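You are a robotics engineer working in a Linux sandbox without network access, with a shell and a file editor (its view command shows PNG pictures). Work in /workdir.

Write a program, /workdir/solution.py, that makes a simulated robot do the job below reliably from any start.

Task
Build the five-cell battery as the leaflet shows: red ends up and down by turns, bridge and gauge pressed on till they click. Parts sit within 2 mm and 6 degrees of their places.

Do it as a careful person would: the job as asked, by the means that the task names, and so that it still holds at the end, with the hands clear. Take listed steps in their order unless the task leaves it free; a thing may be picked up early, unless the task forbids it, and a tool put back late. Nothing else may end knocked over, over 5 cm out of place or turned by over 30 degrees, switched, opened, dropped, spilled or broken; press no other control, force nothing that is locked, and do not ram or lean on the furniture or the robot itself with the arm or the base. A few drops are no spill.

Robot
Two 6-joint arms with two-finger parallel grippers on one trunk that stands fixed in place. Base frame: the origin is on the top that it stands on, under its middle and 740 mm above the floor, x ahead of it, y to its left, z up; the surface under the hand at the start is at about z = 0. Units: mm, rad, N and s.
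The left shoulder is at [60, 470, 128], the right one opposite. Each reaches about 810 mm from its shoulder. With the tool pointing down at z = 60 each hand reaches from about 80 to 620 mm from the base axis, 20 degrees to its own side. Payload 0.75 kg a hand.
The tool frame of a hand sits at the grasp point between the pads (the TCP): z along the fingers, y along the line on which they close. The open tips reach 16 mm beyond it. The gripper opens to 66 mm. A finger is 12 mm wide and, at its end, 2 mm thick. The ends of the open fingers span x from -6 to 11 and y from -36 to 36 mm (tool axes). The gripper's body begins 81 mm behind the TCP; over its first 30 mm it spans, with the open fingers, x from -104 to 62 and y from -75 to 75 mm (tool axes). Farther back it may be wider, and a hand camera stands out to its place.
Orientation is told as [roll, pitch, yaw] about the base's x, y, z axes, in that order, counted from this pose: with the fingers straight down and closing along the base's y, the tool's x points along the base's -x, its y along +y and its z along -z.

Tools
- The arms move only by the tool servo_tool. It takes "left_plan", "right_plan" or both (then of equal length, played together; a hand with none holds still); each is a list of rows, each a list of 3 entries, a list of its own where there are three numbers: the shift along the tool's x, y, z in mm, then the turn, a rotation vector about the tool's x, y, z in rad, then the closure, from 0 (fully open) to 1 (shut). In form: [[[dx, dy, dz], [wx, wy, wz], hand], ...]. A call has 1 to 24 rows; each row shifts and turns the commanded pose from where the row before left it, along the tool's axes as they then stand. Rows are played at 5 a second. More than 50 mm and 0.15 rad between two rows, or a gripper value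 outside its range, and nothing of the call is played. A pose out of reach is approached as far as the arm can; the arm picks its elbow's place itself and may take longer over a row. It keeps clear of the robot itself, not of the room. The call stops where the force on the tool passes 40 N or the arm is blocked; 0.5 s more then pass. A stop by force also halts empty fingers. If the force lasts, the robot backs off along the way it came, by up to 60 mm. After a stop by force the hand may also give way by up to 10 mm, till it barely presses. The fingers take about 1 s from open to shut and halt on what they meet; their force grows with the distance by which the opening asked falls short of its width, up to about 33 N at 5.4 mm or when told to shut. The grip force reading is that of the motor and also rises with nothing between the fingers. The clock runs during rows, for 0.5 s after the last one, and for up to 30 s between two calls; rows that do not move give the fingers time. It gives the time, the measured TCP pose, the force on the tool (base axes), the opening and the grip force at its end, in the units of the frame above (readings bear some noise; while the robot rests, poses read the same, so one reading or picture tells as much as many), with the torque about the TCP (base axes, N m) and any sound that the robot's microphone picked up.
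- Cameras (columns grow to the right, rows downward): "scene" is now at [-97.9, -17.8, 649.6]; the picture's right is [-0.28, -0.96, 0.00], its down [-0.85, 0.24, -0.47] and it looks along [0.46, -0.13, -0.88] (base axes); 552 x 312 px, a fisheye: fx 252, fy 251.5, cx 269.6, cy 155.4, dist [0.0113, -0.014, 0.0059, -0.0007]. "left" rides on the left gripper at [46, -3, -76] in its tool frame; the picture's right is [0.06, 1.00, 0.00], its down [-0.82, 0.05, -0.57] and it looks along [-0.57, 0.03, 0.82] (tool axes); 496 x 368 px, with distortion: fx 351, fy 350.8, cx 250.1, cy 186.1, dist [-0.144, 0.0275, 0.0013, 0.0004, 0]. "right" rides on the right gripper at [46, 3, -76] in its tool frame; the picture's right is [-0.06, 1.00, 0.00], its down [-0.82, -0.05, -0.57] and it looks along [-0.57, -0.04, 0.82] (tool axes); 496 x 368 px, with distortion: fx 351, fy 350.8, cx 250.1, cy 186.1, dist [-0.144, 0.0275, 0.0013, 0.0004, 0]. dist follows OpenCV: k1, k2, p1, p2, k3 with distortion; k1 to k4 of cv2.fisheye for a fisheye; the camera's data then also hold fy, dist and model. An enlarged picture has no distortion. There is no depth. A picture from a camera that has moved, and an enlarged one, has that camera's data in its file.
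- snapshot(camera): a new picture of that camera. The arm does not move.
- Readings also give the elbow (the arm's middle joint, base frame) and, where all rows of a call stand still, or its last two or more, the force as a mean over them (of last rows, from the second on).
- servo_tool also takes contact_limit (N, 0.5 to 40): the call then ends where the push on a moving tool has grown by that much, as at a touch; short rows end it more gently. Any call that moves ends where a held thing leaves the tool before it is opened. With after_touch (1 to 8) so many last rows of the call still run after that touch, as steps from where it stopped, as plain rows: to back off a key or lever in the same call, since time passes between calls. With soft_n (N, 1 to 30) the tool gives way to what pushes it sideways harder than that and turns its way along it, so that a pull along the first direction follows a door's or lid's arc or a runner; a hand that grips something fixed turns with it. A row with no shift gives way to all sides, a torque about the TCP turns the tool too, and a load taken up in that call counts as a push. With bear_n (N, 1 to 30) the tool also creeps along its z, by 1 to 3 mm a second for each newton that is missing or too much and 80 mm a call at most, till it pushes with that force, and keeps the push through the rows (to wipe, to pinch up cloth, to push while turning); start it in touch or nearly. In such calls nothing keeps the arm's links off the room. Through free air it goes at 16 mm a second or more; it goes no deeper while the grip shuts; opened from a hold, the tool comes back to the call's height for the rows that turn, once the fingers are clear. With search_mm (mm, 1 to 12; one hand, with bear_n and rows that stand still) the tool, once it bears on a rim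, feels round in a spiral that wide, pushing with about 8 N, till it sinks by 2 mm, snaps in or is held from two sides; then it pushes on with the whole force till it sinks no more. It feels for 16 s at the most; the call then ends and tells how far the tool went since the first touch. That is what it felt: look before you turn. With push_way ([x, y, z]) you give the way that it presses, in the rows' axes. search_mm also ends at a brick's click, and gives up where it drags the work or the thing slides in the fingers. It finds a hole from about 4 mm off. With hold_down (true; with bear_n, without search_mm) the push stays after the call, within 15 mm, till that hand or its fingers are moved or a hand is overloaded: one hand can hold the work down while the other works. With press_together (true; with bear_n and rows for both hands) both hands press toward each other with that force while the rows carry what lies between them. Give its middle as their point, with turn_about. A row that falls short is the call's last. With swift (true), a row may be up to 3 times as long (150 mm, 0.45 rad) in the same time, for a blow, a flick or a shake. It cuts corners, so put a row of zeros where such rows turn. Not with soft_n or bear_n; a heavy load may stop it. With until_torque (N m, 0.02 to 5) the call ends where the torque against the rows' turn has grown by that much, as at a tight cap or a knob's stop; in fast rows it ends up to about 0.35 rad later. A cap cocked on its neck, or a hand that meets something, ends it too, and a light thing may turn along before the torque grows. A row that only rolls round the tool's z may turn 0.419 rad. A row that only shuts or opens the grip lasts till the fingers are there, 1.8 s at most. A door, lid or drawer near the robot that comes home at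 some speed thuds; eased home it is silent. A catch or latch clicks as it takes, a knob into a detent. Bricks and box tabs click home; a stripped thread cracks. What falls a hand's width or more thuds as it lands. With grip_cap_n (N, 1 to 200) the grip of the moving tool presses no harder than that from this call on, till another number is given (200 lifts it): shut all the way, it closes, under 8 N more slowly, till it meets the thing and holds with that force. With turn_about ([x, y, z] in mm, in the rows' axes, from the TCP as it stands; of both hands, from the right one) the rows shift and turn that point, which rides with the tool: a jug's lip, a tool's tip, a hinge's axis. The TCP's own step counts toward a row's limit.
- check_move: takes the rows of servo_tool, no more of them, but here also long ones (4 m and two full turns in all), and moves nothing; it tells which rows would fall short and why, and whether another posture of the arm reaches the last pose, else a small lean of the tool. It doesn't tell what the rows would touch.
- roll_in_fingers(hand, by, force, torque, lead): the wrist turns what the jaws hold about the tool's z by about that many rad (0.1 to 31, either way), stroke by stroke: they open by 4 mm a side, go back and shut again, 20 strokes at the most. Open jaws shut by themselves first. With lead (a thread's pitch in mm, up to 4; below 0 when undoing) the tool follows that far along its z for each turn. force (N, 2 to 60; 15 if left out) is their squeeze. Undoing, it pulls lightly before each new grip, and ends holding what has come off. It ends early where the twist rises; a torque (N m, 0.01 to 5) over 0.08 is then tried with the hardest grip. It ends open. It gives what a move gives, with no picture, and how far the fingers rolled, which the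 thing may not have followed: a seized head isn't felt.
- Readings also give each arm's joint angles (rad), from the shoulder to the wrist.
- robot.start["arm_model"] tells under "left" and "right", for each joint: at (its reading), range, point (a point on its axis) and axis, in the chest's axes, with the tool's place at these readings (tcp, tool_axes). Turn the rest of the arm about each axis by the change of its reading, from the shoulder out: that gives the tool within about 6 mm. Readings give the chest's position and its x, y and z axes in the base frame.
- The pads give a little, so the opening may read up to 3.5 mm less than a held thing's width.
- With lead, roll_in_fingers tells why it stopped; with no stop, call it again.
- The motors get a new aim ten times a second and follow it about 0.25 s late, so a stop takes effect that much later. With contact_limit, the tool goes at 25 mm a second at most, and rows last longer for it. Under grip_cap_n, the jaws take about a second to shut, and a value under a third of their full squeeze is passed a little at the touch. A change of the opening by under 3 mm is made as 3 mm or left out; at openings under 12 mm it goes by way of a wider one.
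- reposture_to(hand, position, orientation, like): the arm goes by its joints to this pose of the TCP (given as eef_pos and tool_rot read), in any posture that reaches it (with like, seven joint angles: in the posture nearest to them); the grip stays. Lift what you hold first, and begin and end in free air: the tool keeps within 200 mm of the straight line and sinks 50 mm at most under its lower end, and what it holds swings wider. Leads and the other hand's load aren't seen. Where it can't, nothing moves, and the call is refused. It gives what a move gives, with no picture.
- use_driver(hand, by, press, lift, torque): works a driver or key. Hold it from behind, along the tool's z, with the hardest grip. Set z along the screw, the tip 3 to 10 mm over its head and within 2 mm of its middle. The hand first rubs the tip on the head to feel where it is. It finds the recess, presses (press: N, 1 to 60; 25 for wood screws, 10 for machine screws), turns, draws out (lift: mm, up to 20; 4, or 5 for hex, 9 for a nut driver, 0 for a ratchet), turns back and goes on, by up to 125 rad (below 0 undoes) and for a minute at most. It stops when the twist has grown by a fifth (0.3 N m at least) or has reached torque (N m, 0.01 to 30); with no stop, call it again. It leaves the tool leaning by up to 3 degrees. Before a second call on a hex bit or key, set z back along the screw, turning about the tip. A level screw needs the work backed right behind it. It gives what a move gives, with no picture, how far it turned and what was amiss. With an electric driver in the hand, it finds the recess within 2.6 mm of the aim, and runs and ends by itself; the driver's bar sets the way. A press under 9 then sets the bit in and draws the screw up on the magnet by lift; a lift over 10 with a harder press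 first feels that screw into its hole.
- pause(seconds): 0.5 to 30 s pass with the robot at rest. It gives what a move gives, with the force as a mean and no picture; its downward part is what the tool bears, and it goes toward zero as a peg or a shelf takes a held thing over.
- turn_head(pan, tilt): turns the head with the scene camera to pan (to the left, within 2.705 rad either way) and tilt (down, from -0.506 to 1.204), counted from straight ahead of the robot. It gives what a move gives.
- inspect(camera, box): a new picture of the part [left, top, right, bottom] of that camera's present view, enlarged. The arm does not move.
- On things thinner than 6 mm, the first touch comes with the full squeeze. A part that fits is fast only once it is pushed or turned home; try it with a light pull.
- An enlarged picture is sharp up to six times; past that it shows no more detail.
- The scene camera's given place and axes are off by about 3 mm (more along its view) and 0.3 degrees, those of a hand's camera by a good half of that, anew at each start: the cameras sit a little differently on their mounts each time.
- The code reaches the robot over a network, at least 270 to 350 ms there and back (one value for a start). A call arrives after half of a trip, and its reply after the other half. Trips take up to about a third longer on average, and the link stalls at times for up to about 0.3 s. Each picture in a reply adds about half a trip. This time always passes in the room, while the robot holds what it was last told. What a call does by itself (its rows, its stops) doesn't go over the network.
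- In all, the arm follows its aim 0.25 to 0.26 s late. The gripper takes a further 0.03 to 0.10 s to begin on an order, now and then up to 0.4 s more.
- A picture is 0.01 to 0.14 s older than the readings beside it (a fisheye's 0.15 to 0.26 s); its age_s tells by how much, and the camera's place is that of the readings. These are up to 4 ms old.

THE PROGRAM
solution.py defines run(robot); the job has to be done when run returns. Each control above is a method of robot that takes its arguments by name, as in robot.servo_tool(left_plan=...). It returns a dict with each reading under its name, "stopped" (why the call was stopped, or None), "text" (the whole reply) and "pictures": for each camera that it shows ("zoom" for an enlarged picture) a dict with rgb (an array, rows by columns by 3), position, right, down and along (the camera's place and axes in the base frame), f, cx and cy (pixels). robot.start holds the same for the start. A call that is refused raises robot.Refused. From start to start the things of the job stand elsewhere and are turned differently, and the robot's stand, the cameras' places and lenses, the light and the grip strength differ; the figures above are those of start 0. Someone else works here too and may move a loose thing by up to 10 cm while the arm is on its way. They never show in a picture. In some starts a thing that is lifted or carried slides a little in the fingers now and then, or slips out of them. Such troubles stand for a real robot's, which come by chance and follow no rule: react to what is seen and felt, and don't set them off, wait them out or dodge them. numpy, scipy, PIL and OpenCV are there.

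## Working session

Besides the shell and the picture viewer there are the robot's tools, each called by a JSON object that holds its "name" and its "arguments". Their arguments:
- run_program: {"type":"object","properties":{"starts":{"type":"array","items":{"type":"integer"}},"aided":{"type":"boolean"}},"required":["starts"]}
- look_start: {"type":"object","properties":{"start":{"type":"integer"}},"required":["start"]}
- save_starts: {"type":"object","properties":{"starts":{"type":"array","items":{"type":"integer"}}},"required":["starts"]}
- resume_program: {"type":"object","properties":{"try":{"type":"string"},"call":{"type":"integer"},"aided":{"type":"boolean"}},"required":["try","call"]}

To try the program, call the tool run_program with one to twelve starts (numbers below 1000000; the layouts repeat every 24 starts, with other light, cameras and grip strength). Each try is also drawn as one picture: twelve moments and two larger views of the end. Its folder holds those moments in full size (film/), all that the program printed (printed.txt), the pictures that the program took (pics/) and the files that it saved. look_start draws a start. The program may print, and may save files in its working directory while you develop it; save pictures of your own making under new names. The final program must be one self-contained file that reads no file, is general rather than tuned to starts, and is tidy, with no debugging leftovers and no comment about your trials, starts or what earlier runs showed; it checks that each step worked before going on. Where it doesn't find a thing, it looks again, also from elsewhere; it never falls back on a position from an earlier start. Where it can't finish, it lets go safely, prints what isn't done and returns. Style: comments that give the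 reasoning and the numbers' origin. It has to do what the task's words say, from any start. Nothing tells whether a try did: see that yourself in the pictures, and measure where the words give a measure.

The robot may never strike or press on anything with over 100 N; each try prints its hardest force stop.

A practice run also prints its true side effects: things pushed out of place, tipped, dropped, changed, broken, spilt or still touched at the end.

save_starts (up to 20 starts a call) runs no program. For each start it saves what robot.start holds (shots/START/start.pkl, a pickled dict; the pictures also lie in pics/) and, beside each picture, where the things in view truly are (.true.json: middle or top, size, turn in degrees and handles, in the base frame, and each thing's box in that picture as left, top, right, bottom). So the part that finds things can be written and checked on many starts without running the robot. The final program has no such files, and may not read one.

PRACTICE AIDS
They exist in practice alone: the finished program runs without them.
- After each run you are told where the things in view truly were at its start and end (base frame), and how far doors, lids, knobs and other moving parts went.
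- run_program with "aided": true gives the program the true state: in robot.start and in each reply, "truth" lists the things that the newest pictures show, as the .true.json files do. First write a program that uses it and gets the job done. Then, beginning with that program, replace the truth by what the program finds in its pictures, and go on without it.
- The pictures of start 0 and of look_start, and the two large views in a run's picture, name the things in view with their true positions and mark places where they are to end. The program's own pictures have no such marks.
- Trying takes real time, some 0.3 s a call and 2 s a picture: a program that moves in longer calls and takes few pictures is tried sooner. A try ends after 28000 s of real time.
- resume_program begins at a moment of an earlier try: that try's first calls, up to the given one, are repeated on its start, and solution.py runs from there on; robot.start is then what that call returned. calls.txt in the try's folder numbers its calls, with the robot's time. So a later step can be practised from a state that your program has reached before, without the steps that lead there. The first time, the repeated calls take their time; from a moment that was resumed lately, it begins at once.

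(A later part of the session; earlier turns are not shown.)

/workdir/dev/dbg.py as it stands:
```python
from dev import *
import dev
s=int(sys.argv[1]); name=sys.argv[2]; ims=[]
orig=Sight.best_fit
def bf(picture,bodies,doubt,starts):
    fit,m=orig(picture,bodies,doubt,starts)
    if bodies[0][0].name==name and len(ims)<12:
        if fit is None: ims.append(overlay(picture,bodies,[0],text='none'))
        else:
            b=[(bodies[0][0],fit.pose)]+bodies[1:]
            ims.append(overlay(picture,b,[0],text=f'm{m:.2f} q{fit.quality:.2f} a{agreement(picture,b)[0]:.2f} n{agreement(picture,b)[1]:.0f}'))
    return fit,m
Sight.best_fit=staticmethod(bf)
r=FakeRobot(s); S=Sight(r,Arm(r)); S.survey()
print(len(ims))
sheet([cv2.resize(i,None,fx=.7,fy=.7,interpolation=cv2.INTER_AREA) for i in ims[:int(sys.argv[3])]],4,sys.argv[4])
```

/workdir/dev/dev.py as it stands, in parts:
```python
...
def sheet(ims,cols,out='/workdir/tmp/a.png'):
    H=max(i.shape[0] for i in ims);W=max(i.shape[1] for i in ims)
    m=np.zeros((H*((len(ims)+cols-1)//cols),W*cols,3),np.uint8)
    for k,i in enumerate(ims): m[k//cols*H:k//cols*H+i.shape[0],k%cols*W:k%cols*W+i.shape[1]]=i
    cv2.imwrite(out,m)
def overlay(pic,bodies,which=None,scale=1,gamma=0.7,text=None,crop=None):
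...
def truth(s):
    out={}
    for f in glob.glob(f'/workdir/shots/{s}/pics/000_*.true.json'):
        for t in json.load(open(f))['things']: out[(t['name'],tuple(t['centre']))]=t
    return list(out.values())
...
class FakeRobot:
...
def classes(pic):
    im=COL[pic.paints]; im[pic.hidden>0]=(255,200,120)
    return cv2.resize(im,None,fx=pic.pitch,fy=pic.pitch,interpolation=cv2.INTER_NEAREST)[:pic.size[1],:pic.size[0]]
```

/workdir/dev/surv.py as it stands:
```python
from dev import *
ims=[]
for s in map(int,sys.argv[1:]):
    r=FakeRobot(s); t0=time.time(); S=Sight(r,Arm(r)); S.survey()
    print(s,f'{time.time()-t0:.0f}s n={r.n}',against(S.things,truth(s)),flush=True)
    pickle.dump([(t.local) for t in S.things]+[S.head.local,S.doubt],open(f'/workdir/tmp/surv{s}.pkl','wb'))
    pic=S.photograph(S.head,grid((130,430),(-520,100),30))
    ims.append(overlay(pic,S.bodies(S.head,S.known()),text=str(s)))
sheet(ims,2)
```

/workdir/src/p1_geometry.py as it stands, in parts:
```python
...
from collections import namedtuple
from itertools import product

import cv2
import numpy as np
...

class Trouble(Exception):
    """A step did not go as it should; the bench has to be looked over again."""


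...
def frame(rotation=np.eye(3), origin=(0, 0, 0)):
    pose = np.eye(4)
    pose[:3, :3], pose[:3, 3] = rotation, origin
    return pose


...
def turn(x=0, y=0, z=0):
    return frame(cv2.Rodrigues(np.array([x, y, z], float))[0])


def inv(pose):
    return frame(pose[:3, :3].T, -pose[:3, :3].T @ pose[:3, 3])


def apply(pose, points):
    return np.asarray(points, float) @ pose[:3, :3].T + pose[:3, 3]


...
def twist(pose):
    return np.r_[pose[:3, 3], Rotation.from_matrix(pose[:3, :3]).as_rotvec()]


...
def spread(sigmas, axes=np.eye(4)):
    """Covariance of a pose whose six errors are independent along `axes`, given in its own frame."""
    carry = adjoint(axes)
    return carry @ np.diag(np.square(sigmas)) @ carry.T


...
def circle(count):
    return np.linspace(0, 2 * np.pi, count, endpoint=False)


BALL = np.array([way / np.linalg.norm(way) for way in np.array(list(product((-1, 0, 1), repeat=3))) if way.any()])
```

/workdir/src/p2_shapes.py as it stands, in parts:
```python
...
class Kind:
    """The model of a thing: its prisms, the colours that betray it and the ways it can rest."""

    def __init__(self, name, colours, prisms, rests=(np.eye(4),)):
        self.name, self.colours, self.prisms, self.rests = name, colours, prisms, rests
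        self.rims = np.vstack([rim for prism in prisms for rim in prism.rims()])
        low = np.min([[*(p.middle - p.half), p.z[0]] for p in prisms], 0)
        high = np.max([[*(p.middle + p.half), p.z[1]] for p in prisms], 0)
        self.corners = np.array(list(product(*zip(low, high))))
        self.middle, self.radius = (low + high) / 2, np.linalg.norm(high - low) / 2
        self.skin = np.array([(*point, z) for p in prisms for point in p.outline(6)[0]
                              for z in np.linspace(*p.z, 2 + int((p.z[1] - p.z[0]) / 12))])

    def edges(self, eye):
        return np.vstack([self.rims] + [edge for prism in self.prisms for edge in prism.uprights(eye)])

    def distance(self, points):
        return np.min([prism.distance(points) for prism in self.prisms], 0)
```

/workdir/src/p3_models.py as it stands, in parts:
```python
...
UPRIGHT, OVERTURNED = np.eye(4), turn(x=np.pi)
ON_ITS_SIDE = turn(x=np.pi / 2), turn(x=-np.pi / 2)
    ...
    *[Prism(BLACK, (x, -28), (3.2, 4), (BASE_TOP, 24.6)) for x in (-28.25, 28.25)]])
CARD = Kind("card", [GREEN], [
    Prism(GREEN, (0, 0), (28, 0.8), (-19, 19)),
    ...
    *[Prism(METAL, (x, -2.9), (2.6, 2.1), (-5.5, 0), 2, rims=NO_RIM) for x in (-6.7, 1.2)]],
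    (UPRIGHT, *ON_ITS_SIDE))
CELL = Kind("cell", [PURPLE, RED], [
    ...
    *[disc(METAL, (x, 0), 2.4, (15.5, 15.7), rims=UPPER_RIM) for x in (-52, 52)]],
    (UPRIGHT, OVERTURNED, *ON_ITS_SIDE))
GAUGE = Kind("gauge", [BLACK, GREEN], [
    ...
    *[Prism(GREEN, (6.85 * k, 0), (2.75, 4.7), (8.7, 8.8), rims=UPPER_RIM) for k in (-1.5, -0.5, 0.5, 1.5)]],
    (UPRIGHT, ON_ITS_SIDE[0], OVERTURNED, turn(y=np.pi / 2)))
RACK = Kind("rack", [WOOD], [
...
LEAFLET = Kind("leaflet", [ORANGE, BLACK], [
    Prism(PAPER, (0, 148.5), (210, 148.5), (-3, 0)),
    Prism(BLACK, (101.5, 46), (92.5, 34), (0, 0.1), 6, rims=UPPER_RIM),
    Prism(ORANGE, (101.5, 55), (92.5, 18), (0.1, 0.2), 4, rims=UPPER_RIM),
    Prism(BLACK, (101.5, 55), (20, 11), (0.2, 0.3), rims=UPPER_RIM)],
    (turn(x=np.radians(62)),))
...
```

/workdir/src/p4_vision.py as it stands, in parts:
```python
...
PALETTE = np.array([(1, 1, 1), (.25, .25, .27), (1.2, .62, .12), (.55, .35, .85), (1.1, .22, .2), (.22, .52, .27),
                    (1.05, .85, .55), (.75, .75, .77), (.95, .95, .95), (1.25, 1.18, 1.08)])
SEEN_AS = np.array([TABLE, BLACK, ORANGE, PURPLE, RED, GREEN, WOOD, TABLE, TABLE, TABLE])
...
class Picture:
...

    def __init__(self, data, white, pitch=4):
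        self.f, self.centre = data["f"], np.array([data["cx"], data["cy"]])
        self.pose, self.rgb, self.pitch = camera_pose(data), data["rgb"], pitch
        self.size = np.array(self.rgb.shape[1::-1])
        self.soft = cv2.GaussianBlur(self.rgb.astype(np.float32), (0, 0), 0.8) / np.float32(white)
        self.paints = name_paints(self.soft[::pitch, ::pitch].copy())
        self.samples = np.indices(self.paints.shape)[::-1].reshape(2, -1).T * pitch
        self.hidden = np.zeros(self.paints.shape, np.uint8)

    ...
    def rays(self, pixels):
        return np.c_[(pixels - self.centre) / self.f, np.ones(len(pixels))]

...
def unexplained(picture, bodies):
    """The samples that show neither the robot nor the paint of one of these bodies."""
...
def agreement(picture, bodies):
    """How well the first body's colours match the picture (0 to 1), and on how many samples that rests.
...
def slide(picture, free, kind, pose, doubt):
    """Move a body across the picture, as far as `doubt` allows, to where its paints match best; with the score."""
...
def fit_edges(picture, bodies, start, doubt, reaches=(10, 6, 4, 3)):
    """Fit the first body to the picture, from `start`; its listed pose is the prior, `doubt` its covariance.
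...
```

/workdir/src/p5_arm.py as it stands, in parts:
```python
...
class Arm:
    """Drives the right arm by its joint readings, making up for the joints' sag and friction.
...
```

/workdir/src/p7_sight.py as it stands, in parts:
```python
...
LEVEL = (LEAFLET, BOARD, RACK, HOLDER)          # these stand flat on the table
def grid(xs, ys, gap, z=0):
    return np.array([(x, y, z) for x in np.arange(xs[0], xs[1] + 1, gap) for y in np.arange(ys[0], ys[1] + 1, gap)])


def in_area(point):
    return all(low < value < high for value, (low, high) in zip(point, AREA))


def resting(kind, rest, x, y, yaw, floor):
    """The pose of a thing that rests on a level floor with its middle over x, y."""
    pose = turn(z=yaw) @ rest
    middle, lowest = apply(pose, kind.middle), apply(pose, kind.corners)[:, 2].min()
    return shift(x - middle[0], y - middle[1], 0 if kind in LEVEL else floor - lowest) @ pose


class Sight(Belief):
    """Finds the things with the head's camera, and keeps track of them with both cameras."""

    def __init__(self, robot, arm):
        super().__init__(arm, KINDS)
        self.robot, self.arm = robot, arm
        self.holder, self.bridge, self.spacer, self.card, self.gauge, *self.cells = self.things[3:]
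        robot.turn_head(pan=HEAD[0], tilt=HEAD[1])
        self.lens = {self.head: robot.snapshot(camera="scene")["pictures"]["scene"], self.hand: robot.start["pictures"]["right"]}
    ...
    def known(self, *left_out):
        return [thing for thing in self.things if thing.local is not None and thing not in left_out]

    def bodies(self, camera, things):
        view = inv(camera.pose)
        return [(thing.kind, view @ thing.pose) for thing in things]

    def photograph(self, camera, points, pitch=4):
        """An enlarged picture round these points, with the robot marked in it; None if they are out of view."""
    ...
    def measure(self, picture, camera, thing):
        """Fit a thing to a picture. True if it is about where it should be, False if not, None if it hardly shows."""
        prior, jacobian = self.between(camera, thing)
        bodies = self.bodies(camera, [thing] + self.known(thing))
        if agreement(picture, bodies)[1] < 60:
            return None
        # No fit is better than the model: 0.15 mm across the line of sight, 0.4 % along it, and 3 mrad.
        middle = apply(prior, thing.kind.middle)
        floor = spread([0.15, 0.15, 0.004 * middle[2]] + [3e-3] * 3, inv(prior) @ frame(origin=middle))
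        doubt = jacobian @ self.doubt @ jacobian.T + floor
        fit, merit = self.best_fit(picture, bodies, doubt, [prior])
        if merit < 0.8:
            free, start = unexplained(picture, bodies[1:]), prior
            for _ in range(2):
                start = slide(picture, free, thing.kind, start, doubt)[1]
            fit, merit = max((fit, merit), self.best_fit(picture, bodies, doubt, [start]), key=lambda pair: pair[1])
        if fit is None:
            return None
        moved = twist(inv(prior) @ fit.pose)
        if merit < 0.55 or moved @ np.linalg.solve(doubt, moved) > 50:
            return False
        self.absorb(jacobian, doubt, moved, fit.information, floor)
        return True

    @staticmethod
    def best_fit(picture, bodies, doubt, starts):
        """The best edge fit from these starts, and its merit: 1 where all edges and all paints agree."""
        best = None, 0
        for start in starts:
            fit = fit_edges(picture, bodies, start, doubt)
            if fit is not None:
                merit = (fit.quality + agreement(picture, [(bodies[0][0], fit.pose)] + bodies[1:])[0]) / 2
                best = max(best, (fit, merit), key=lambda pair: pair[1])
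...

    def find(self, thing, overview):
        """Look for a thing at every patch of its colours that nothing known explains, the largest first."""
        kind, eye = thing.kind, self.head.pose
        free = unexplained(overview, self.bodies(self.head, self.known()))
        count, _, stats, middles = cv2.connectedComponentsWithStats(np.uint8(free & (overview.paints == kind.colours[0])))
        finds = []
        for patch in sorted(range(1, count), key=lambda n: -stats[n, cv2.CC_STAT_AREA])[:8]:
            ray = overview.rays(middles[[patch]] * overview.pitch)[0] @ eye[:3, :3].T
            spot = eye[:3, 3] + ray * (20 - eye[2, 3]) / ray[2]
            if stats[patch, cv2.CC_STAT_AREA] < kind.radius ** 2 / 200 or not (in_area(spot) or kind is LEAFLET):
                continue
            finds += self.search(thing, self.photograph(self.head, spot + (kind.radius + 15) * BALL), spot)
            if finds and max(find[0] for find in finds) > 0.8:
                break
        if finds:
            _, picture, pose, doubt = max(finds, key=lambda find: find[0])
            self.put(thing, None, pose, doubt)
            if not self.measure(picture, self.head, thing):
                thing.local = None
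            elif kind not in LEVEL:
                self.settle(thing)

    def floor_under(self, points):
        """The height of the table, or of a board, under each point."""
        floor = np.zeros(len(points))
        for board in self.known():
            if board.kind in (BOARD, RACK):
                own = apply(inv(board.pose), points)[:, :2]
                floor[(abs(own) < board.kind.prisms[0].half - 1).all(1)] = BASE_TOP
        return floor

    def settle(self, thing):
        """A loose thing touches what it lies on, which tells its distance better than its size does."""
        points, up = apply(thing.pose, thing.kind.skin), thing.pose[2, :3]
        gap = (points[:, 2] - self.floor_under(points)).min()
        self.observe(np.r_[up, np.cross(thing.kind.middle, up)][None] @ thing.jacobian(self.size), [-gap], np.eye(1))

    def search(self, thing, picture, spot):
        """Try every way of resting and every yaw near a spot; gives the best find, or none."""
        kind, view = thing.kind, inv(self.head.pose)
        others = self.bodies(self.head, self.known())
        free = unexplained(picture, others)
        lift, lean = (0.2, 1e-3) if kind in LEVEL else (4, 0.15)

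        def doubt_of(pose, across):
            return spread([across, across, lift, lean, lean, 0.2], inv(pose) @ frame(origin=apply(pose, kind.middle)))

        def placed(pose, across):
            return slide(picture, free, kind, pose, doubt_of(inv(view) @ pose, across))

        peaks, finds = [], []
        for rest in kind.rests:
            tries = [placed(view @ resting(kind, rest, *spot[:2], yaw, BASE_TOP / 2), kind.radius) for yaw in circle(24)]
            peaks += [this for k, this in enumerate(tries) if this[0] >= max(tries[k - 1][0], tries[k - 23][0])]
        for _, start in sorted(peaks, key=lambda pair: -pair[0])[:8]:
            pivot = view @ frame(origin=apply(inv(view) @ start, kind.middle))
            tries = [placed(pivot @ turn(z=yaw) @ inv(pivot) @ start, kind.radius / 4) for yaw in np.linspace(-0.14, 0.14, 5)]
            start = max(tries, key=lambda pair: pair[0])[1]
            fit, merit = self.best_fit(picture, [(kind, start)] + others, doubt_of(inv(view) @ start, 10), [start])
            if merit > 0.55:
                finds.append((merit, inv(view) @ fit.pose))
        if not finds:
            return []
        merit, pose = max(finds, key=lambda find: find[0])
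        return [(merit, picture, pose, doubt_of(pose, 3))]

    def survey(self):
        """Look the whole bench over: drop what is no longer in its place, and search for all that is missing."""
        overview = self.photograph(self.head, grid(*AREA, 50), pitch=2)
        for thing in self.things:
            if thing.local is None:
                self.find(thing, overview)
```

View /workdir/tmp/a.png

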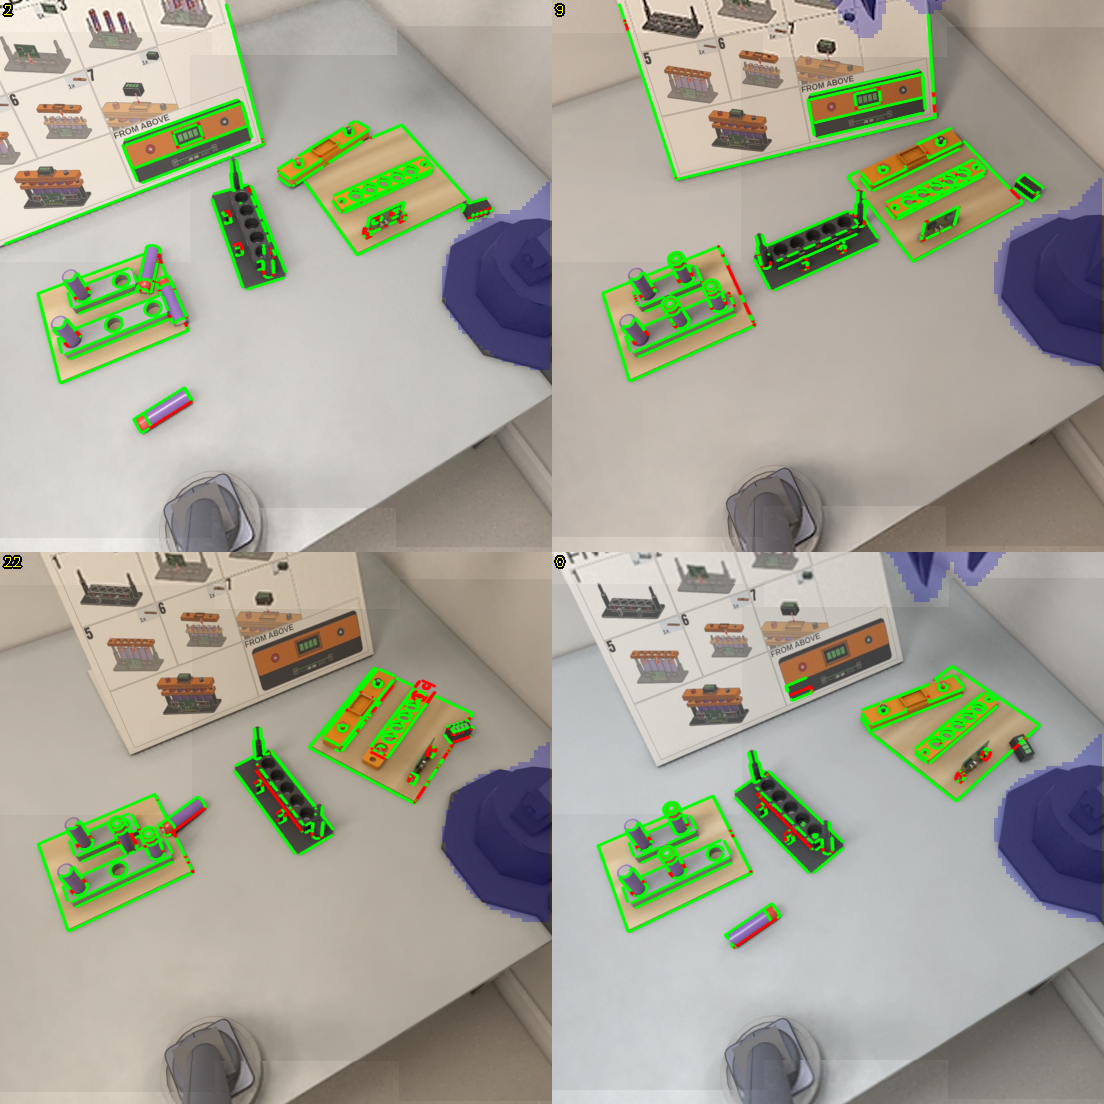

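```bash
cd /workdir/dev; python -c "
import cv2,numpy as np
cv2.imwrite('../tmp/a.png',np.vstack([cv2.imread(f'../tmp/{c}.png') for c in 'bc']))"
```

```text
(no output)
```

View /workdir/tmp/a.png

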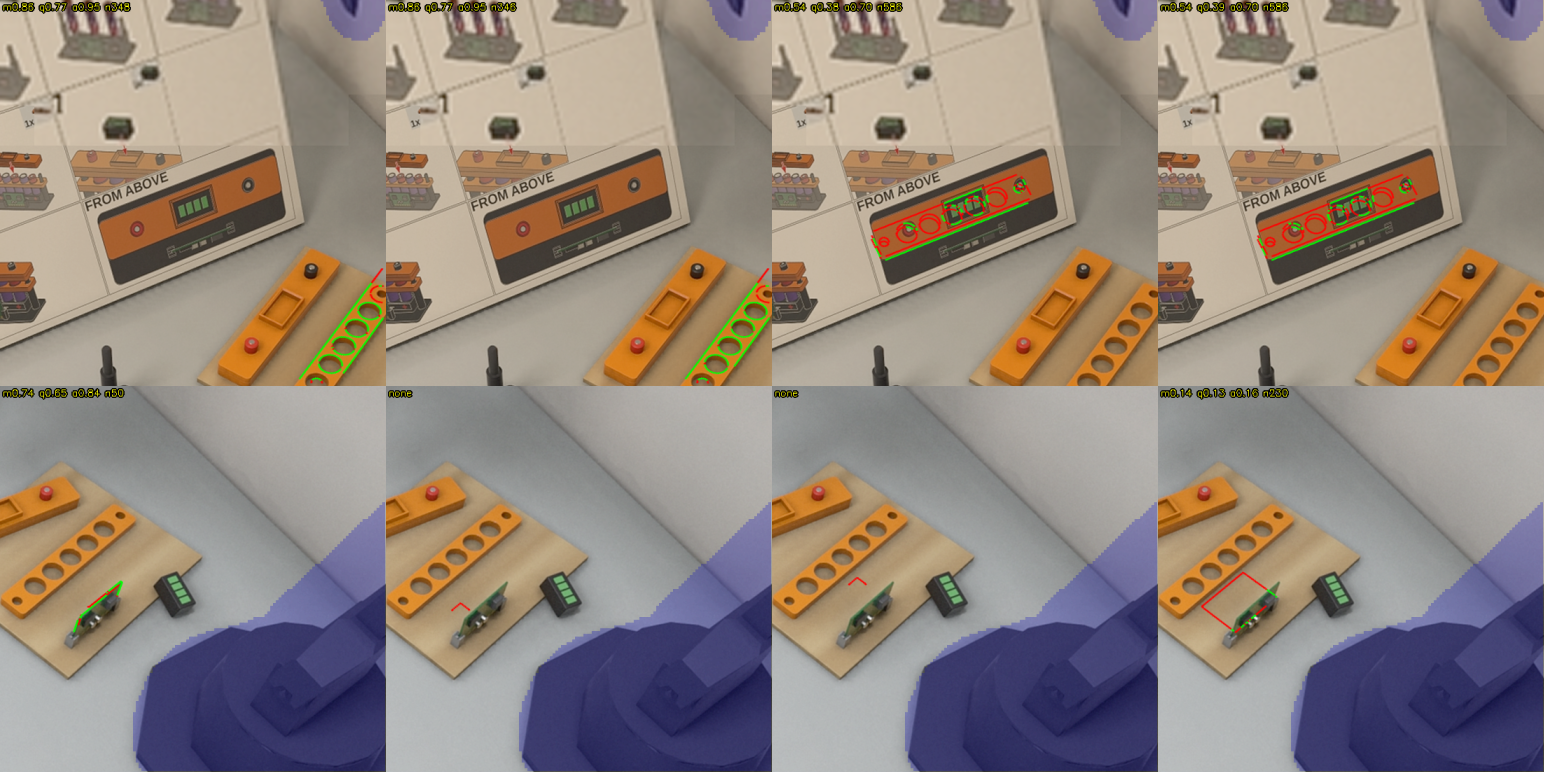

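```bash
cd /workdir; python - <<'E'
s=open('src/p7_sight.py').read()
a=s.index('    def find(self'); b=s.index('    def floor_under')
s=s[:a]+'''    def find(self, thing, camera, overview):
        """Look for a thing at every patch of its main colour that nothing known explains, the largest first."""
        kind, eye = thing.kind, camera.pose
        free = unexplained(overview, self.bodies(camera, self.known()))
        count, _, stats, middles = cv2.connectedComponentsWithStats(np.uint8(free & (overview.paints == kind.colours[0])))
        areas, finds = stats[:, cv2.CC_STAT_AREA], []
        for patch in sorted(range(1, count), key=lambda n: -areas[n])[:8]:
            ray = overview.rays(middles[[patch]] * overview.pitch)[0] @ eye[:3, :3].T
            spot = eye[:3, 3] + ray * (20 - eye[2, 3]) / ray[2]
            if areas[patch] > kind.radius / 8 and (in_area(spot) or kind is LEAFLET):
                picture = self.photograph(camera, spot + 1.4 * kind.radius * BALL)
                finds += [(*find, picture) for find in self.search(kind, camera, picture, spot)]
            if any(merit > 0.8 for merit, _, _ in finds):
                break
        if finds:
            _, pose, picture = max(finds, key=lambda find: find[0])
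            self.put(thing, None, pose, resting_doubt(kind, pose, 20))
            if not self.measure(picture, camera, thing):
                thing.local = None
            elif kind not in LEVEL:
                self.settle(thing)

    def search(self, kind, camera, picture, spot):
        """Try every way of resting and every yaw near a spot; gives the merit and the pose of all that fit."""
        view, others = inv(camera.pose), self.bodies(camera, self.known())
        free, floor = unexplained(picture, others), self.floor_under(spot[None])[0]

        def slid(pose, across):
            score, seen = slide(picture, free, kind, view @ pose, resting_doubt(kind, pose, across))
            return score, inv(view) @ seen

        peaks, finds = [], []
        for rest in kind.rests:
            tries = [slid(resting(kind, rest, *spot[:2], yaw, floor), kind.radius / 4) for yaw in circle(24)]
            peaks += [this for k, this in enumerate(tries) if this[0] >= max(tries[k - 1][0], tries[k - 23][0], 1)]
        for _, pose in sorted(peaks, key=first, reverse=True)[:8]:
            pivot = frame(origin=apply(pose, kind.middle))
            tries = [slid(pivot @ turn(z=yaw) @ inv(pivot) @ pose, kind.radius / 8) for yaw in np.linspace(-0.14, 0.14, 5)]
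            pose = max(tries, key=first)[1]
            merit, fit = rated_fit(picture, [(kind, view @ pose)] + others, view @ pose, resting_doubt(kind, pose, 10))
            if merit > 0.55:
                finds.append((merit, inv(view) @ fit.pose))
        return finds

'''+s[b:]
a=s.index('    def search(self, thing'); b=s.index('    def survey')
s=s[:a]+s[b:]
a=s.index('    @staticmethod'); b=s.index('    def find(self')
s=s[:a]+s[b:]
s=s.replace("key=lambda find: find[0]","key=first")
s=s.replace("fit, merit = self.best_fit(picture, bodies, doubt, [prior])","merit, fit = rated_fit(picture, bodies, prior, doubt)")
s=s.replace("fit, merit = max((fit, merit), self.best_fit(picture, bodies, doubt, [start]), key=lambda pair: pair[1])","merit, fit = max((merit, fit), rated_fit(picture, bodies, start, doubt), key=first)")
s=s.replace("[1] < 60:","[1] < 40:").replace("pitch=4)","pitch=3)").replace("self.find(thing, overview)","self.find(thing, self.head, overview)")
s=s.replace('''class Sight(''','''def resting_doubt(kind, pose, across):
    """The covariance of such a pose; a loose thing may lean on a board's edge."""
    lift, lean = (0.2, 1e-3) if kind in LEVEL else (4, 0.15)
    return spread([across, across, lift, lean, lean, 0.2], inv(pose) @ frame(origin=apply(pose, kind.middle)))


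class Sight(''')
open('src/p7_sight.py','w').write(s)
s=open('src/p4_vision.py').read()
s=s.rstrip()+'''


def rated_fit(picture, bodies, start, doubt):
    """An edge fit, after its merit: 1 where all its edges and all its colours agree with the picture."""
    fit = fit_edges(picture, bodies, start, doubt)
    if fit is None:
        return 0, None
    return (fit.quality + agreement(picture, [(bodies[0][0], fit.pose)] + bodies[1:])[0]) / 2, fit


'''
s=s.replace("white, pitch=4","white, pitch=3")
open('src/p4_vision.py','w').write(s)
s=open('src/p1_geometry.py').read()
s=s.replace("from itertools import product\n","from itertools import product\nfrom operator import itemgetter\n").replace('''

class Trouble''','''
first = itemgetter(0)


class Trouble''')
open('src/p1_geometry.py','w').write(s)
s=open('src/p3_models.py').read()
s=s.replace('Kind("card", [GREEN]','Kind("card", [GREEN, BLACK]')
open('src/p3_models.py','w').write(s)
s=open('dev/dbg.py').read()
s=s.replace("orig=Sight.best_fit","orig=rated_fit").replace("def bf(picture,bodies,doubt,starts)","def bf(picture,bodies,start,doubt)").replace("fit,m=orig(picture,bodies,doubt,starts)","m,fit=orig(picture,bodies,start,doubt)").replace("return fit,m","return m,fit").replace("Sight.best_fit=staticmethod(bf)","dev.rated_fit=bf")
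open('dev/dbg.py','w').write(s)
E
cd dev; export OMP_NUM_THREADS=1; (python surv.py $(seq 0 11) > ../tmp/s1.txt 2>&1 &  python surv.py $(seq 12 23) > ../tmp/s2.txt 2>&1; wait); cat ../tmp/s1.txt ../tmp/s2.txt | sed 's/ y-\?0 / /g; s/ t-\?[01])/)/g'
```

```text
0 20s n=15 leaf(-90,-3) part(2,-0,0 y-180) hold(2,-0,-0) brid(3,-0,-1) spac(2,0,-0) card(1,1,1) gaug(2,-0,-1 y-1) cell(1,0,0 y-1) cell(2,-0,-1) cell(3,-0,-1 t-2) cell(2,-0,-1) cell(2,-0,-1)
1 19s n=16 leaf(-89,8) part(1,4,0 y-180) hold(3,3,-0) brid(2,3,-1) spac(2,5,0) card(1,5,0) gaug(-1,6,3 y-8 t-11) cell(4,5,-0) cell(3,5,0 y-1) cell(5,4,-1) cell(6,5,-1 t-3) cell(4,4,-1 t2)
2 17s n=14 part(-1,5,0) hold(-1,4,-0) brid(-1,5,0) spac(-1,5,0) card(-2,6,1 y1 t2) gaug(-1,5,0 y1) cell(0,3,1) cell(-1,5,-0) cell(0,5,0) cell(1,4,-1) cell(0,4,-1)
3 20s n=18 leaf(-87,-0) part(5,2,0 y-180) hold(4,2,-0 y1) brid(5,2,-1) spac(5,2,0) card(4,3,1 y1) gaug(5,1,-0) cell(5,2,-0 y-1 t-2) cell(4,2,-0 t2) cell(4,1,0 y1) cell(4,1,-1) cell(3,2,-1)
4 19s n=15 leaf(-83,-9) part(8,5,0 y-180) hold(8,5,-0) brid(8,5,-0) spac(8,5,-0) card(6,7,1 y1 t2) gaug(4,7,2 y-15 t-13) cell(8,5,-0) cell(8,4,-0) cell(9,5,-1) cell(9,4,-1) cell(8,5,-1)
5 17s n=14 leaf(-87,-2) part(4,1,0) hold(3,2,-0 y1) brid(5,1,-0) spac(4,1,1) card(3,1,1 y1) gaug(4,-1,0 y1) cell(1,3,1 y1 t2) cell(1,2,-0 y1) cell(1,2,-1) cell(2,3,-1 t-2) cell(1,2,-0 t2)
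6 18s n=14 leaf(-85,-13) part(4,-1,0) hold(5,-1,-0) brid(5,-2,-0) spac(5,-1,-0) card(3,-0,1) gaug(4,-2,0 t2) cell(5,-1,-0 y12) cell(5,-1,-0) cell(5,-1,0 y3) cell(5,-1,-1) cell(5,-1,-1)
7 17s n=14 leaf(-90,16) part(-0,1,0 y-180) hold(-0,0,-0) brid(-0,0,-1) spac(-0,-0,-1) card(-2,3,1 y1 t2) gaug(-3,-1,-2 y-1 t-22) cell(1,-0,-1) cell(2,1,-1) cell(1,1,-1 t2) cell(1,1,-1) cell(1,1,-1)
8 19s n=15 part(-2,-1,0 y180) hold(-1,-1,-0) brid(-2,-2,-1) spac(-2,-1,-1) card(-3,1,0) gaug(-3,0,0 t3) cell(-0,-1,-0 y1 t2) cell(1,-1,-1) cell(1,-1,-1 t-2) cell(-0,-1,-1) cell(-0,-1,-1)
9 19s n=14 leaf(-92,11) part(-4,-5,0 y-180) hold(-2,-5,-0) brid(-3,-5,-1) spac(-3,-4,-1) card(-5,-2,2 y1 t3) gaug(-4,-4,0 y1 t88) cell(-0,-5,-1) cell(-1,-5,-1) cell(-1,-5,-1) cell(-2,-5,-1) cell(-1,-4,-1)
10 20s n=15 leaf(-86,-4) part(4,-3,0 y179) hold(4,-3,-0) brid(4,-4,-1) spac(5,-3,-1 y-1) card(2,-1,1 t2) gaug(3,-2,0 t3) cell(5,-2,-0) cell(5,-2,-0) cell(5,-2,0 y-1) cell(6,-2,-1) cell(6,-2,-1)
11 24s n=18 leaf(-93,3) part(-2,1,0) hold(-2,1,-0 y1) brid(-1,1,-1) spac(-1,1,-1) card(-3,2,1 y1) gaug(-2,0,1 t-2) cell(-2,1,1 y-1 t2) cell(-1,1,-0) cell(-1,2,-1 y-8) cell(-1,1,-1 t-2) cell(-1,1,-1 t-2)
12 23s n=16 leaf(-96,-0) part(-5,4,0) hold(-4,4,-0) brid(-4,3,-0 y1) spac(-5,4,0) card(-6,5,1) gaug(-6,4,0 t88) cell(-3,4,0) cell(-3,4,-0 y-1) cell(-4,4,0) cell(-3,4,-1) cell(-2,4,-1 t-2)
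13 21s n=19 leaf(-92,-8) part(-3,4,0 y179) hold(-2,3,-0) brid(-2,3,-1 y-1) spac(-3,4,0) card(-5,5,2 t3) gaug(-3,3,-0) cell(-1,4,-0 y-1) cell(-2,4,-0) cell(-1,3,-1) cell(-0,3,-1) cell(-1,3,-1)
14 22s n=18 leaf(-83,19) part(3,-3,0 y180) hold(4,-3,-0) brid(4,-4,-1) spac(4,-2,-0) card(2,-1,2 t5) gaug(3,-3,0) cell(5,-2,1 y1 t2) cell(5,-3,-0) cell(6,-3,-1) cell(6,-3,-1) cell(5,-3,0)
15 17s n=15 leaf(-89,21) part(-0,3,0 y180) hold(0,3,-0) brid(0,3,-1) spac(-0,4,0) card(-3,6,2 t5) gaug(-1,4,0 y-1 t2) cell(1,4,0) cell(1,4,0) cell(1,4,-1) cell(2,4,-1) cell(1,4,-1)
16 22s n=17 leaf(-89,2) part(2,-3,0 y180) hold(2,-2,-0) brid(3,-3,-1) spac(2,-2,0) card(-0,-0,1 y1 t2) gaug(2,-2,-0) cell(2,-2,-0) cell(4,-1,-1 t-3) cell(3,-2,-1 t-2) cell(2,-2,-1) cell(2,-2,1 y1 t3)
17 22s n=17 leaf(-91,17) part(-2,2,0 y180) hold(-2,1,-0) brid(-1,1,-1) spac(-2,1,-0) card(-3,3,1 t2) gaug(-2,1,0 y-1 t88) cell(-2,3,0 y1 t2) cell(-2,2,-1) cell(-1,2,-1) cell(-2,2,-1) cell(-1,2,-0)
18 19s n=15 leaf(-87,5) part(4,6,0 y-180) hold(4,5,-0) brid(5,6,-1) spac(5,6,-1) card(3,7,1 y1 t2) gaug(5,6,0) cell(4,6,0 y-1 t2) cell(4,6,-0) cell(6,6,-1 t-3) cell(5,5,-1) cell(5,5,-1)
19 20s n=15 leaf(-94,1) part(-2,5,0 y-180) hold(-3,4,-0) brid(-87,-3,5 y-23 t97) spac(80,21,2 y23 t4) card(-4,7,2 y1 t3) gaug(-2,5,1 y1 t3) cell(-3,4,-0) cell(-3,4,-0) cell(-2,4,-1) cell(-2,5,-1) cell(-3,5,-1)
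20 23s n=16 leaf(-88,-1) part(3,1,0) hold(3,1,-0) brid(4,0,-1) spac(3,1,-0) card(2,3,2 t3) gaug(3,0,0) cell(4,1,0 y-1) cell(5,1,-1) cell(4,-0,-1) cell(4,1,-1) cell(4,0,-1)
21 19s n=15 leaf(-87,-15) part(2,4,0 y180) hold(3,5,-0) brid(3,4,-1) spac(2,6,-1) card(1,7,1 y1 t2) gaug(2,6,-0 y-1) cell(3,5,1 y-8) cell(3,4,-1) cell(3,5,-1) cell(3,5,-1) cell(3,5,-1)
22 21s n=16 leaf(-86,2) part(4,4,0) hold(4,3,-0) brid(6,3,-1) spac(6,3,-1) card(5,4,0) gaug(5,4,0 t3) cell(4,3,-1 y7) cell(4,3,-1) cell(4,3,-1 t-2) cell(4,3,-1) cell(3,3,-1)
23 19s n=15 leaf(-89,2) part(2,1,0 y-1) hold(3,0,-0) brid(3,-0,-1) spac(2,1,0) card(2,1,1) gaug(2,1,-0 y1) cell(4,0,0) cell(5,-0,-1) cell(5,0,-1) cell(4,1,-0 t2) cell(4,0,-1)
```

```bash
cd /workdir; python - <<'E'
s=open('src/p7_sight.py').read()
s=s.replace('''            if any(merit > 0.8 for merit, _, _ in finds):
                break''','''            if any(merit > 0.88 for merit, _, _ in finds):
                break''')
a=s.index('        peaks, finds = [], []'); b=s.index('    def floor_under')
s=s[:a]+'''        def fitted(pose, odds):
            merit, fit = rated_fit(picture, [(kind, view @ pose)] + others, view @ pose, resting_doubt(kind, pose, 10))
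            return merit * odds, inv(view) @ fit.pose if fit else pose, odds

        def turned(pose, *angles):
            pivot = frame(origin=apply(pose, kind.middle))
            return pivot @ turn(*angles) @ inv(pivot) @ pose

        peaks, finds = [], []
        for rest, odds in kind.rests:
            tries = [slid(resting(kind, rest, *spot[:2], yaw, floor), kind.radius / 4) for yaw in circle(24)]
            peaks += [(*this, odds) for k, this in enumerate(tries) if this[0] >= max(tries[k - 1][0], tries[k - 23][0], 1)]
        for _, pose, odds in sorted(peaks, key=first, reverse=True)[:8]:
            tries = [slid(turned(pose, 0, 0, yaw), kind.radius / 8) for yaw in np.linspace(-0.14, 0.14, 5)]
            finds.append(fitted(max(tries, key=first)[1], odds))
        if finds and kind not in LEVEL:
            _, pose, odds = max(finds, key=first)
            finds += [fitted(turned(pose, 0.3 * np.cos(way), 0.3 * np.sin(way)), 0.98 * odds) for way in circle(6)]
        return [(merit, pose) for merit, pose, _ in finds if merit > 0.55]

'''+s[b:]
open('src/p7_sight.py','w').write(s)
s=open('src/p4_vision.py').read()
s=s.replace("(.75, .75, .77)","(.7, .7, .72)")
open('src/p4_vision.py','w').write(s)
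s=open('src/p2_shapes.py').read()
s=s.replace('''    """The model of a thing: its prisms, the colours that betray it and the ways it can rest."""

    def __init__(self, name, colours, prisms, rests=(np.eye(4),)):
        self.name, self.colours, self.prisms, self.rests = name, colours, prisms, rests
''','''    """The model of a thing: its prisms, the colours that betray it and the ways it can rest.

    The rare ways are believed only where they fit a picture better by a tenth.
    """

    def __init__(self, name, colours, prisms, rests=(np.eye(4),), rare=()):
        self.name, self.colours, self.prisms = name, colours, prisms
        self.rests = [(rest, 1) for rest in rests] + [(rest, 0.9) for rest in rare]
''')
open('src/p2_shapes.py','w').write(s)
s=open('src/p3_models.py').read()
s=s.replace("    (UPRIGHT, *ON_ITS_SIDE))","    rare=ON_ITS_SIDE)").replace("    (UPRIGHT, OVERTURNED, *ON_ITS_SIDE))","    rare=(OVERTURNED, *ON_ITS_SIDE))").replace("    (UPRIGHT, ON_ITS_SIDE[0], OVERTURNED, turn(y=np.pi / 2)))","    (UPRIGHT, ON_ITS_SIDE[0]), (OVERTURNED, turn(y=np.pi / 2)))")
open('src/p3_models.py','w').write(s)
E
cd dev; export OMP_NUM_THREADS=1; (python surv.py $(seq 0 11) > ../tmp/s1.txt 2>&1 &  python surv.py $(seq 12 23) > ../tmp/s2.txt 2>&1; wait); cat ../tmp/s1.txt ../tmp/s2.txt | sed 's/ y-\?[01] / /g; s/ t-\?[012])/)/g; s/leaf([^)]*) //; s/cell([^) ]*) \?//g'
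```

```text
0 37s n=25 part(2,-0,0) hold(2,-0,-0) brid(3,-1,-1) spac(2,-0,-0) card(2,1,0) gaug(2,-1,-1) 
1 29s n=23 part(1,4,0) hold(3,3,-0) brid(2,3,-1) spac(2,5,0) card(1,6,1) gaug(1,4,0) 
2 27s n=24 part(-0,4,0) hold(-1,4,-0) brid(-1,5,0) spac(-1,5,0) card(-2,6,1) gaug(-1,5,0) 
3 25s n=21 part(5,2,0) hold(5,2,-0) brid(6,2,-1) spac(5,2,0) card(4,3,1) gaug(6,1,-0) 
4 28s n=27 part(8,5,0) hold(8,5,-0) brid(8,5,-1) spac(8,5,-0) card(7,6,1) gaug(8,5,0 y2) 
5 23s n=19 part(1,5,0) hold(0,6,-0) brid(2,5,-1) spac(2,5,-0) card(-0,5,1) gaug(1,4,0) 
6 18s n=21 part(2,3,0) hold(3,3,-0) brid(3,2,-1) spac(2,3,-0) card(1,4,1) gaug(2,3,0) cell(4,3,-0 y12) cell(4,3,0 y3) 
7 24s n=22 part(-0,1,0) hold(-0,0,-0) brid(0,-0,-1) spac(0,-0,-1) card(-1,2,1) gaug(-3,-1,-2 t-22) cell(3,1,-1 t-3)
8 33s n=30 part(-2,-1,0) hold(-1,-2,-0) brid(-2,-2,-1) spac(-2,-1,-1) card(-3,1,1) gaug(-3,0,0 t3) 
9 24s n=21 part(-3,-5,0) hold(-2,-5,-0) brid(-3,-5,-1) spac(-3,-4,-1) card(-4,-4,1) gaug(-4,-4,1 t-3) 
10 23s n=21 part(4,-3,0) hold(5,-3,-0) brid(4,-4,-1) spac(5,-3,-1) card(2,-2,1) gaug(3,-3,0 t3) 
11 25s n=25 part(-1,1,0) hold(-2,1,-0) brid(-1,1,-1) spac(-1,1,-1) card(-2,2,1) gaug(-1,0,1) cell(-1,2,-1 y-8)
12 29s n=19 part(-5,4,0) hold(-4,4,-0) brid(-4,3,-0) spac(-5,4,0) card(-6,5,2 t3) gaug(-6,5,1) cell(-1,4,-1 t-3)
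13 28s n=22 part(-3,4,0) hold(-2,3,-0) brid(-2,3,-1) spac(-3,4,0) card(-5,5,2 t5) gaug(-3,3,-0) 
14 28s n=19 part(3,-4,0) hold(4,-3,-0) brid(4,-4,-1) spac(4,-3,-0) card(3,-2,1) gaug(4,-3,0) 
15 23s n=19 part(-0,3,0) hold(1,3,-0) brid(1,3,-1) spac(0,4,0) card(-2,4,1) gaug(-0,4,0) cell(3,4,-1 t-3) 
16 33s n=24 part(2,-3,0) hold(2,-2,-0) brid(3,-3,-1) spac(3,-2,0) card(0,-1,1) gaug(3,-3,-0) cell(4,-1,-1 t-4) cell(2,-2,1 t3)
17 28s n=25 part(-2,2,0) hold(-2,1,-0) brid(-1,1,-1) spac(-2,1,-0) card(-3,3,1) gaug(-2,1,1) 
18 25s n=26 part(5,5,0) hold(5,5,-0) brid(5,5,-1) spac(5,5,-1) card(3,6,1) gaug(5,6,0) cell(6,6,-1 t-3)
19 21s n=22 part(-2,5,0) hold(-3,4,-0) brid(-85,-5,5 y-24 t89) spac(80,22,4 y23 t11) card(-3,6,1) gaug(-2,4,1 t3) 
20 28s n=26 part(3,1,0) hold(3,1,-0) brid(4,0,-1) spac(4,1,-0) card(2,3,1) gaug(3,1,0) 
21 28s n=23 part(2,4,0) hold(3,5,-0) brid(4,4,-1) spac(2,6,-1) card(1,7,1) gaug(2,5,-0) cell(3,5,1 y-8) 
22 39s n=34 part(4,4,0) hold(4,3,-0) brid(6,3,-1) spac(6,3,-1) card(5,4,0) gaug(-150,127,-4 y-87 t84) cell(4,3,-1 y7) 
23 19s n=20 part(2,1,0) hold(3,0,-0) brid(3,-1,-1) spac(2,0,0) card(1,1,1) gaug(2,0,-0) 
```

```bash
cd /workdir/dev; cat > dbg.py <<'E'
from dev import *
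import dev
rows=[]
for a in sys.argv[1:]:
    s,name=a.split(':'); s=int(s); ims=[]
    def bf(picture,bodies,start,doubt,orig=rated_fit):
        m,fit=orig(picture,bodies,start,doubt)
        if bodies[0][0].name==name and fit is not None:
            b=[(bodies[0][0],fit.pose)]+bodies[1:]; sc=min(3,150/(b[0][0].radius*picture.f/fit.pose[2,3]))
            ims.append((m,overlay(picture,b,[0],scale=sc,crop=300,text=f'{s} m{m:.2f} q{fit.quality:.2f} a{agreement(picture,b)[0]:.2f} n{agreement(picture,b)[1]:.0f}'),fit.pose))
        return m,fit
    dev.rated_fit=bf
    r=FakeRobot(s); S=Sight(r,Arm(r)); S.survey()
    keep=[]
    for m,im,p in sorted(ims,key=first,reverse=True):
        if all(np.linalg.norm(twist(inv(p)@q)*[1,1,.2,20,20,20])>3 for _,q in keep): keep.append((im,p))
    rows+=([k[0] for k in keep]+[np.zeros((300,300,3),np.uint8)]*5)[:5]
sheet(rows,5)
E
python dbg.py 19:bridge 22:gauge 7:gauge
```

```text
(no output)
```

View /workdir/tmp/a.png

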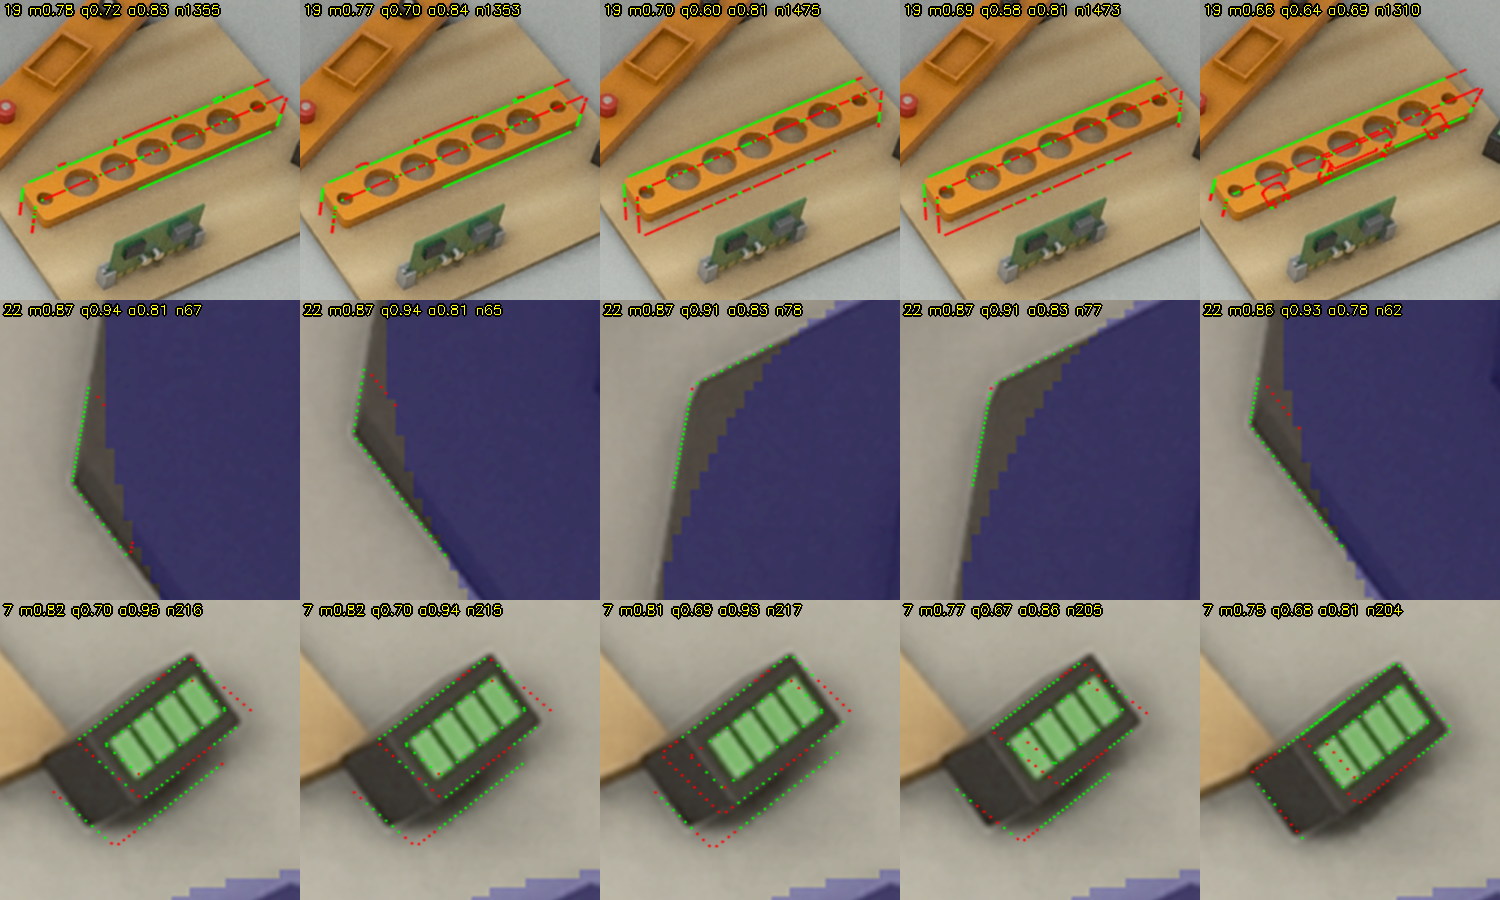

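```bash
cd /workdir/dev; cat > t1.py <<'E'
from dev import *
import dev
r=FakeRobot(19); S=Sight(r,Arm(r)); ov=S.photograph(S.head,grid(*AREA,50),2)
for t in S.things[:4]: S.find(t,S.head,ov)
o=Sight.search; ims=[classes(ov)]
def se(self,kind,camera,picture,spot):
    f=o(self,kind,camera,picture,spot); print(spot,[(round(m,2),p[:3,3].round()) for m,p in f]); ims.append(classes(picture)); return f
Sight.search=se
S.find(S.bridge,S.head,ov)
print([t for t in truth(19) if 'orange' in t['name']])
sheet(ims[:3],3)
E
python t1.py
```

```text
[ 353.85 -377.81   20.  ] [(np.float64(0.55), array([ 280., -394.,   20.])), (np.float64(0.55), array([ 280., -394.,   20.])), (np.float64(0.63), array([ 273., -395.,   21.])), (np.float64(0.62), array([ 273., -395.,   21.])), (np.float64(0.56), array([ 280., -400.,   10.])), (np.float64(0.56), array([ 280., -400.,   10.])), (np.float64(0.6), array([ 277., -399.,   21.]))]
[ 276.86 -395.1    20.  ] [(np.float64(0.69), array([ 275., -397.,   22.])), (np.float64(0.7), array([ 275., -397.,   22.])), (np.float64(0.58), array([ 279., -401.,   10.])), (np.float64(0.57), array([ 277., -398.,   12.]))]
[{'name': 'orange cell spacer', 'centre': [284.0, -407.0, 11.0], 'size': [160.0, 28.0, 9.0], 'yaw': -91.0, 'tilt': 0, 'foot_top_z': [6.0, 15.0]}, {'name': 'orange contact bridge', 'centre': [364.0, -391.0, 18.0], 'size': [164.0, 32.0, 23.0], 'yaw': -67.0, 'tilt': 0, 'foot_top_z': [6.0, 29.0]}]
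```

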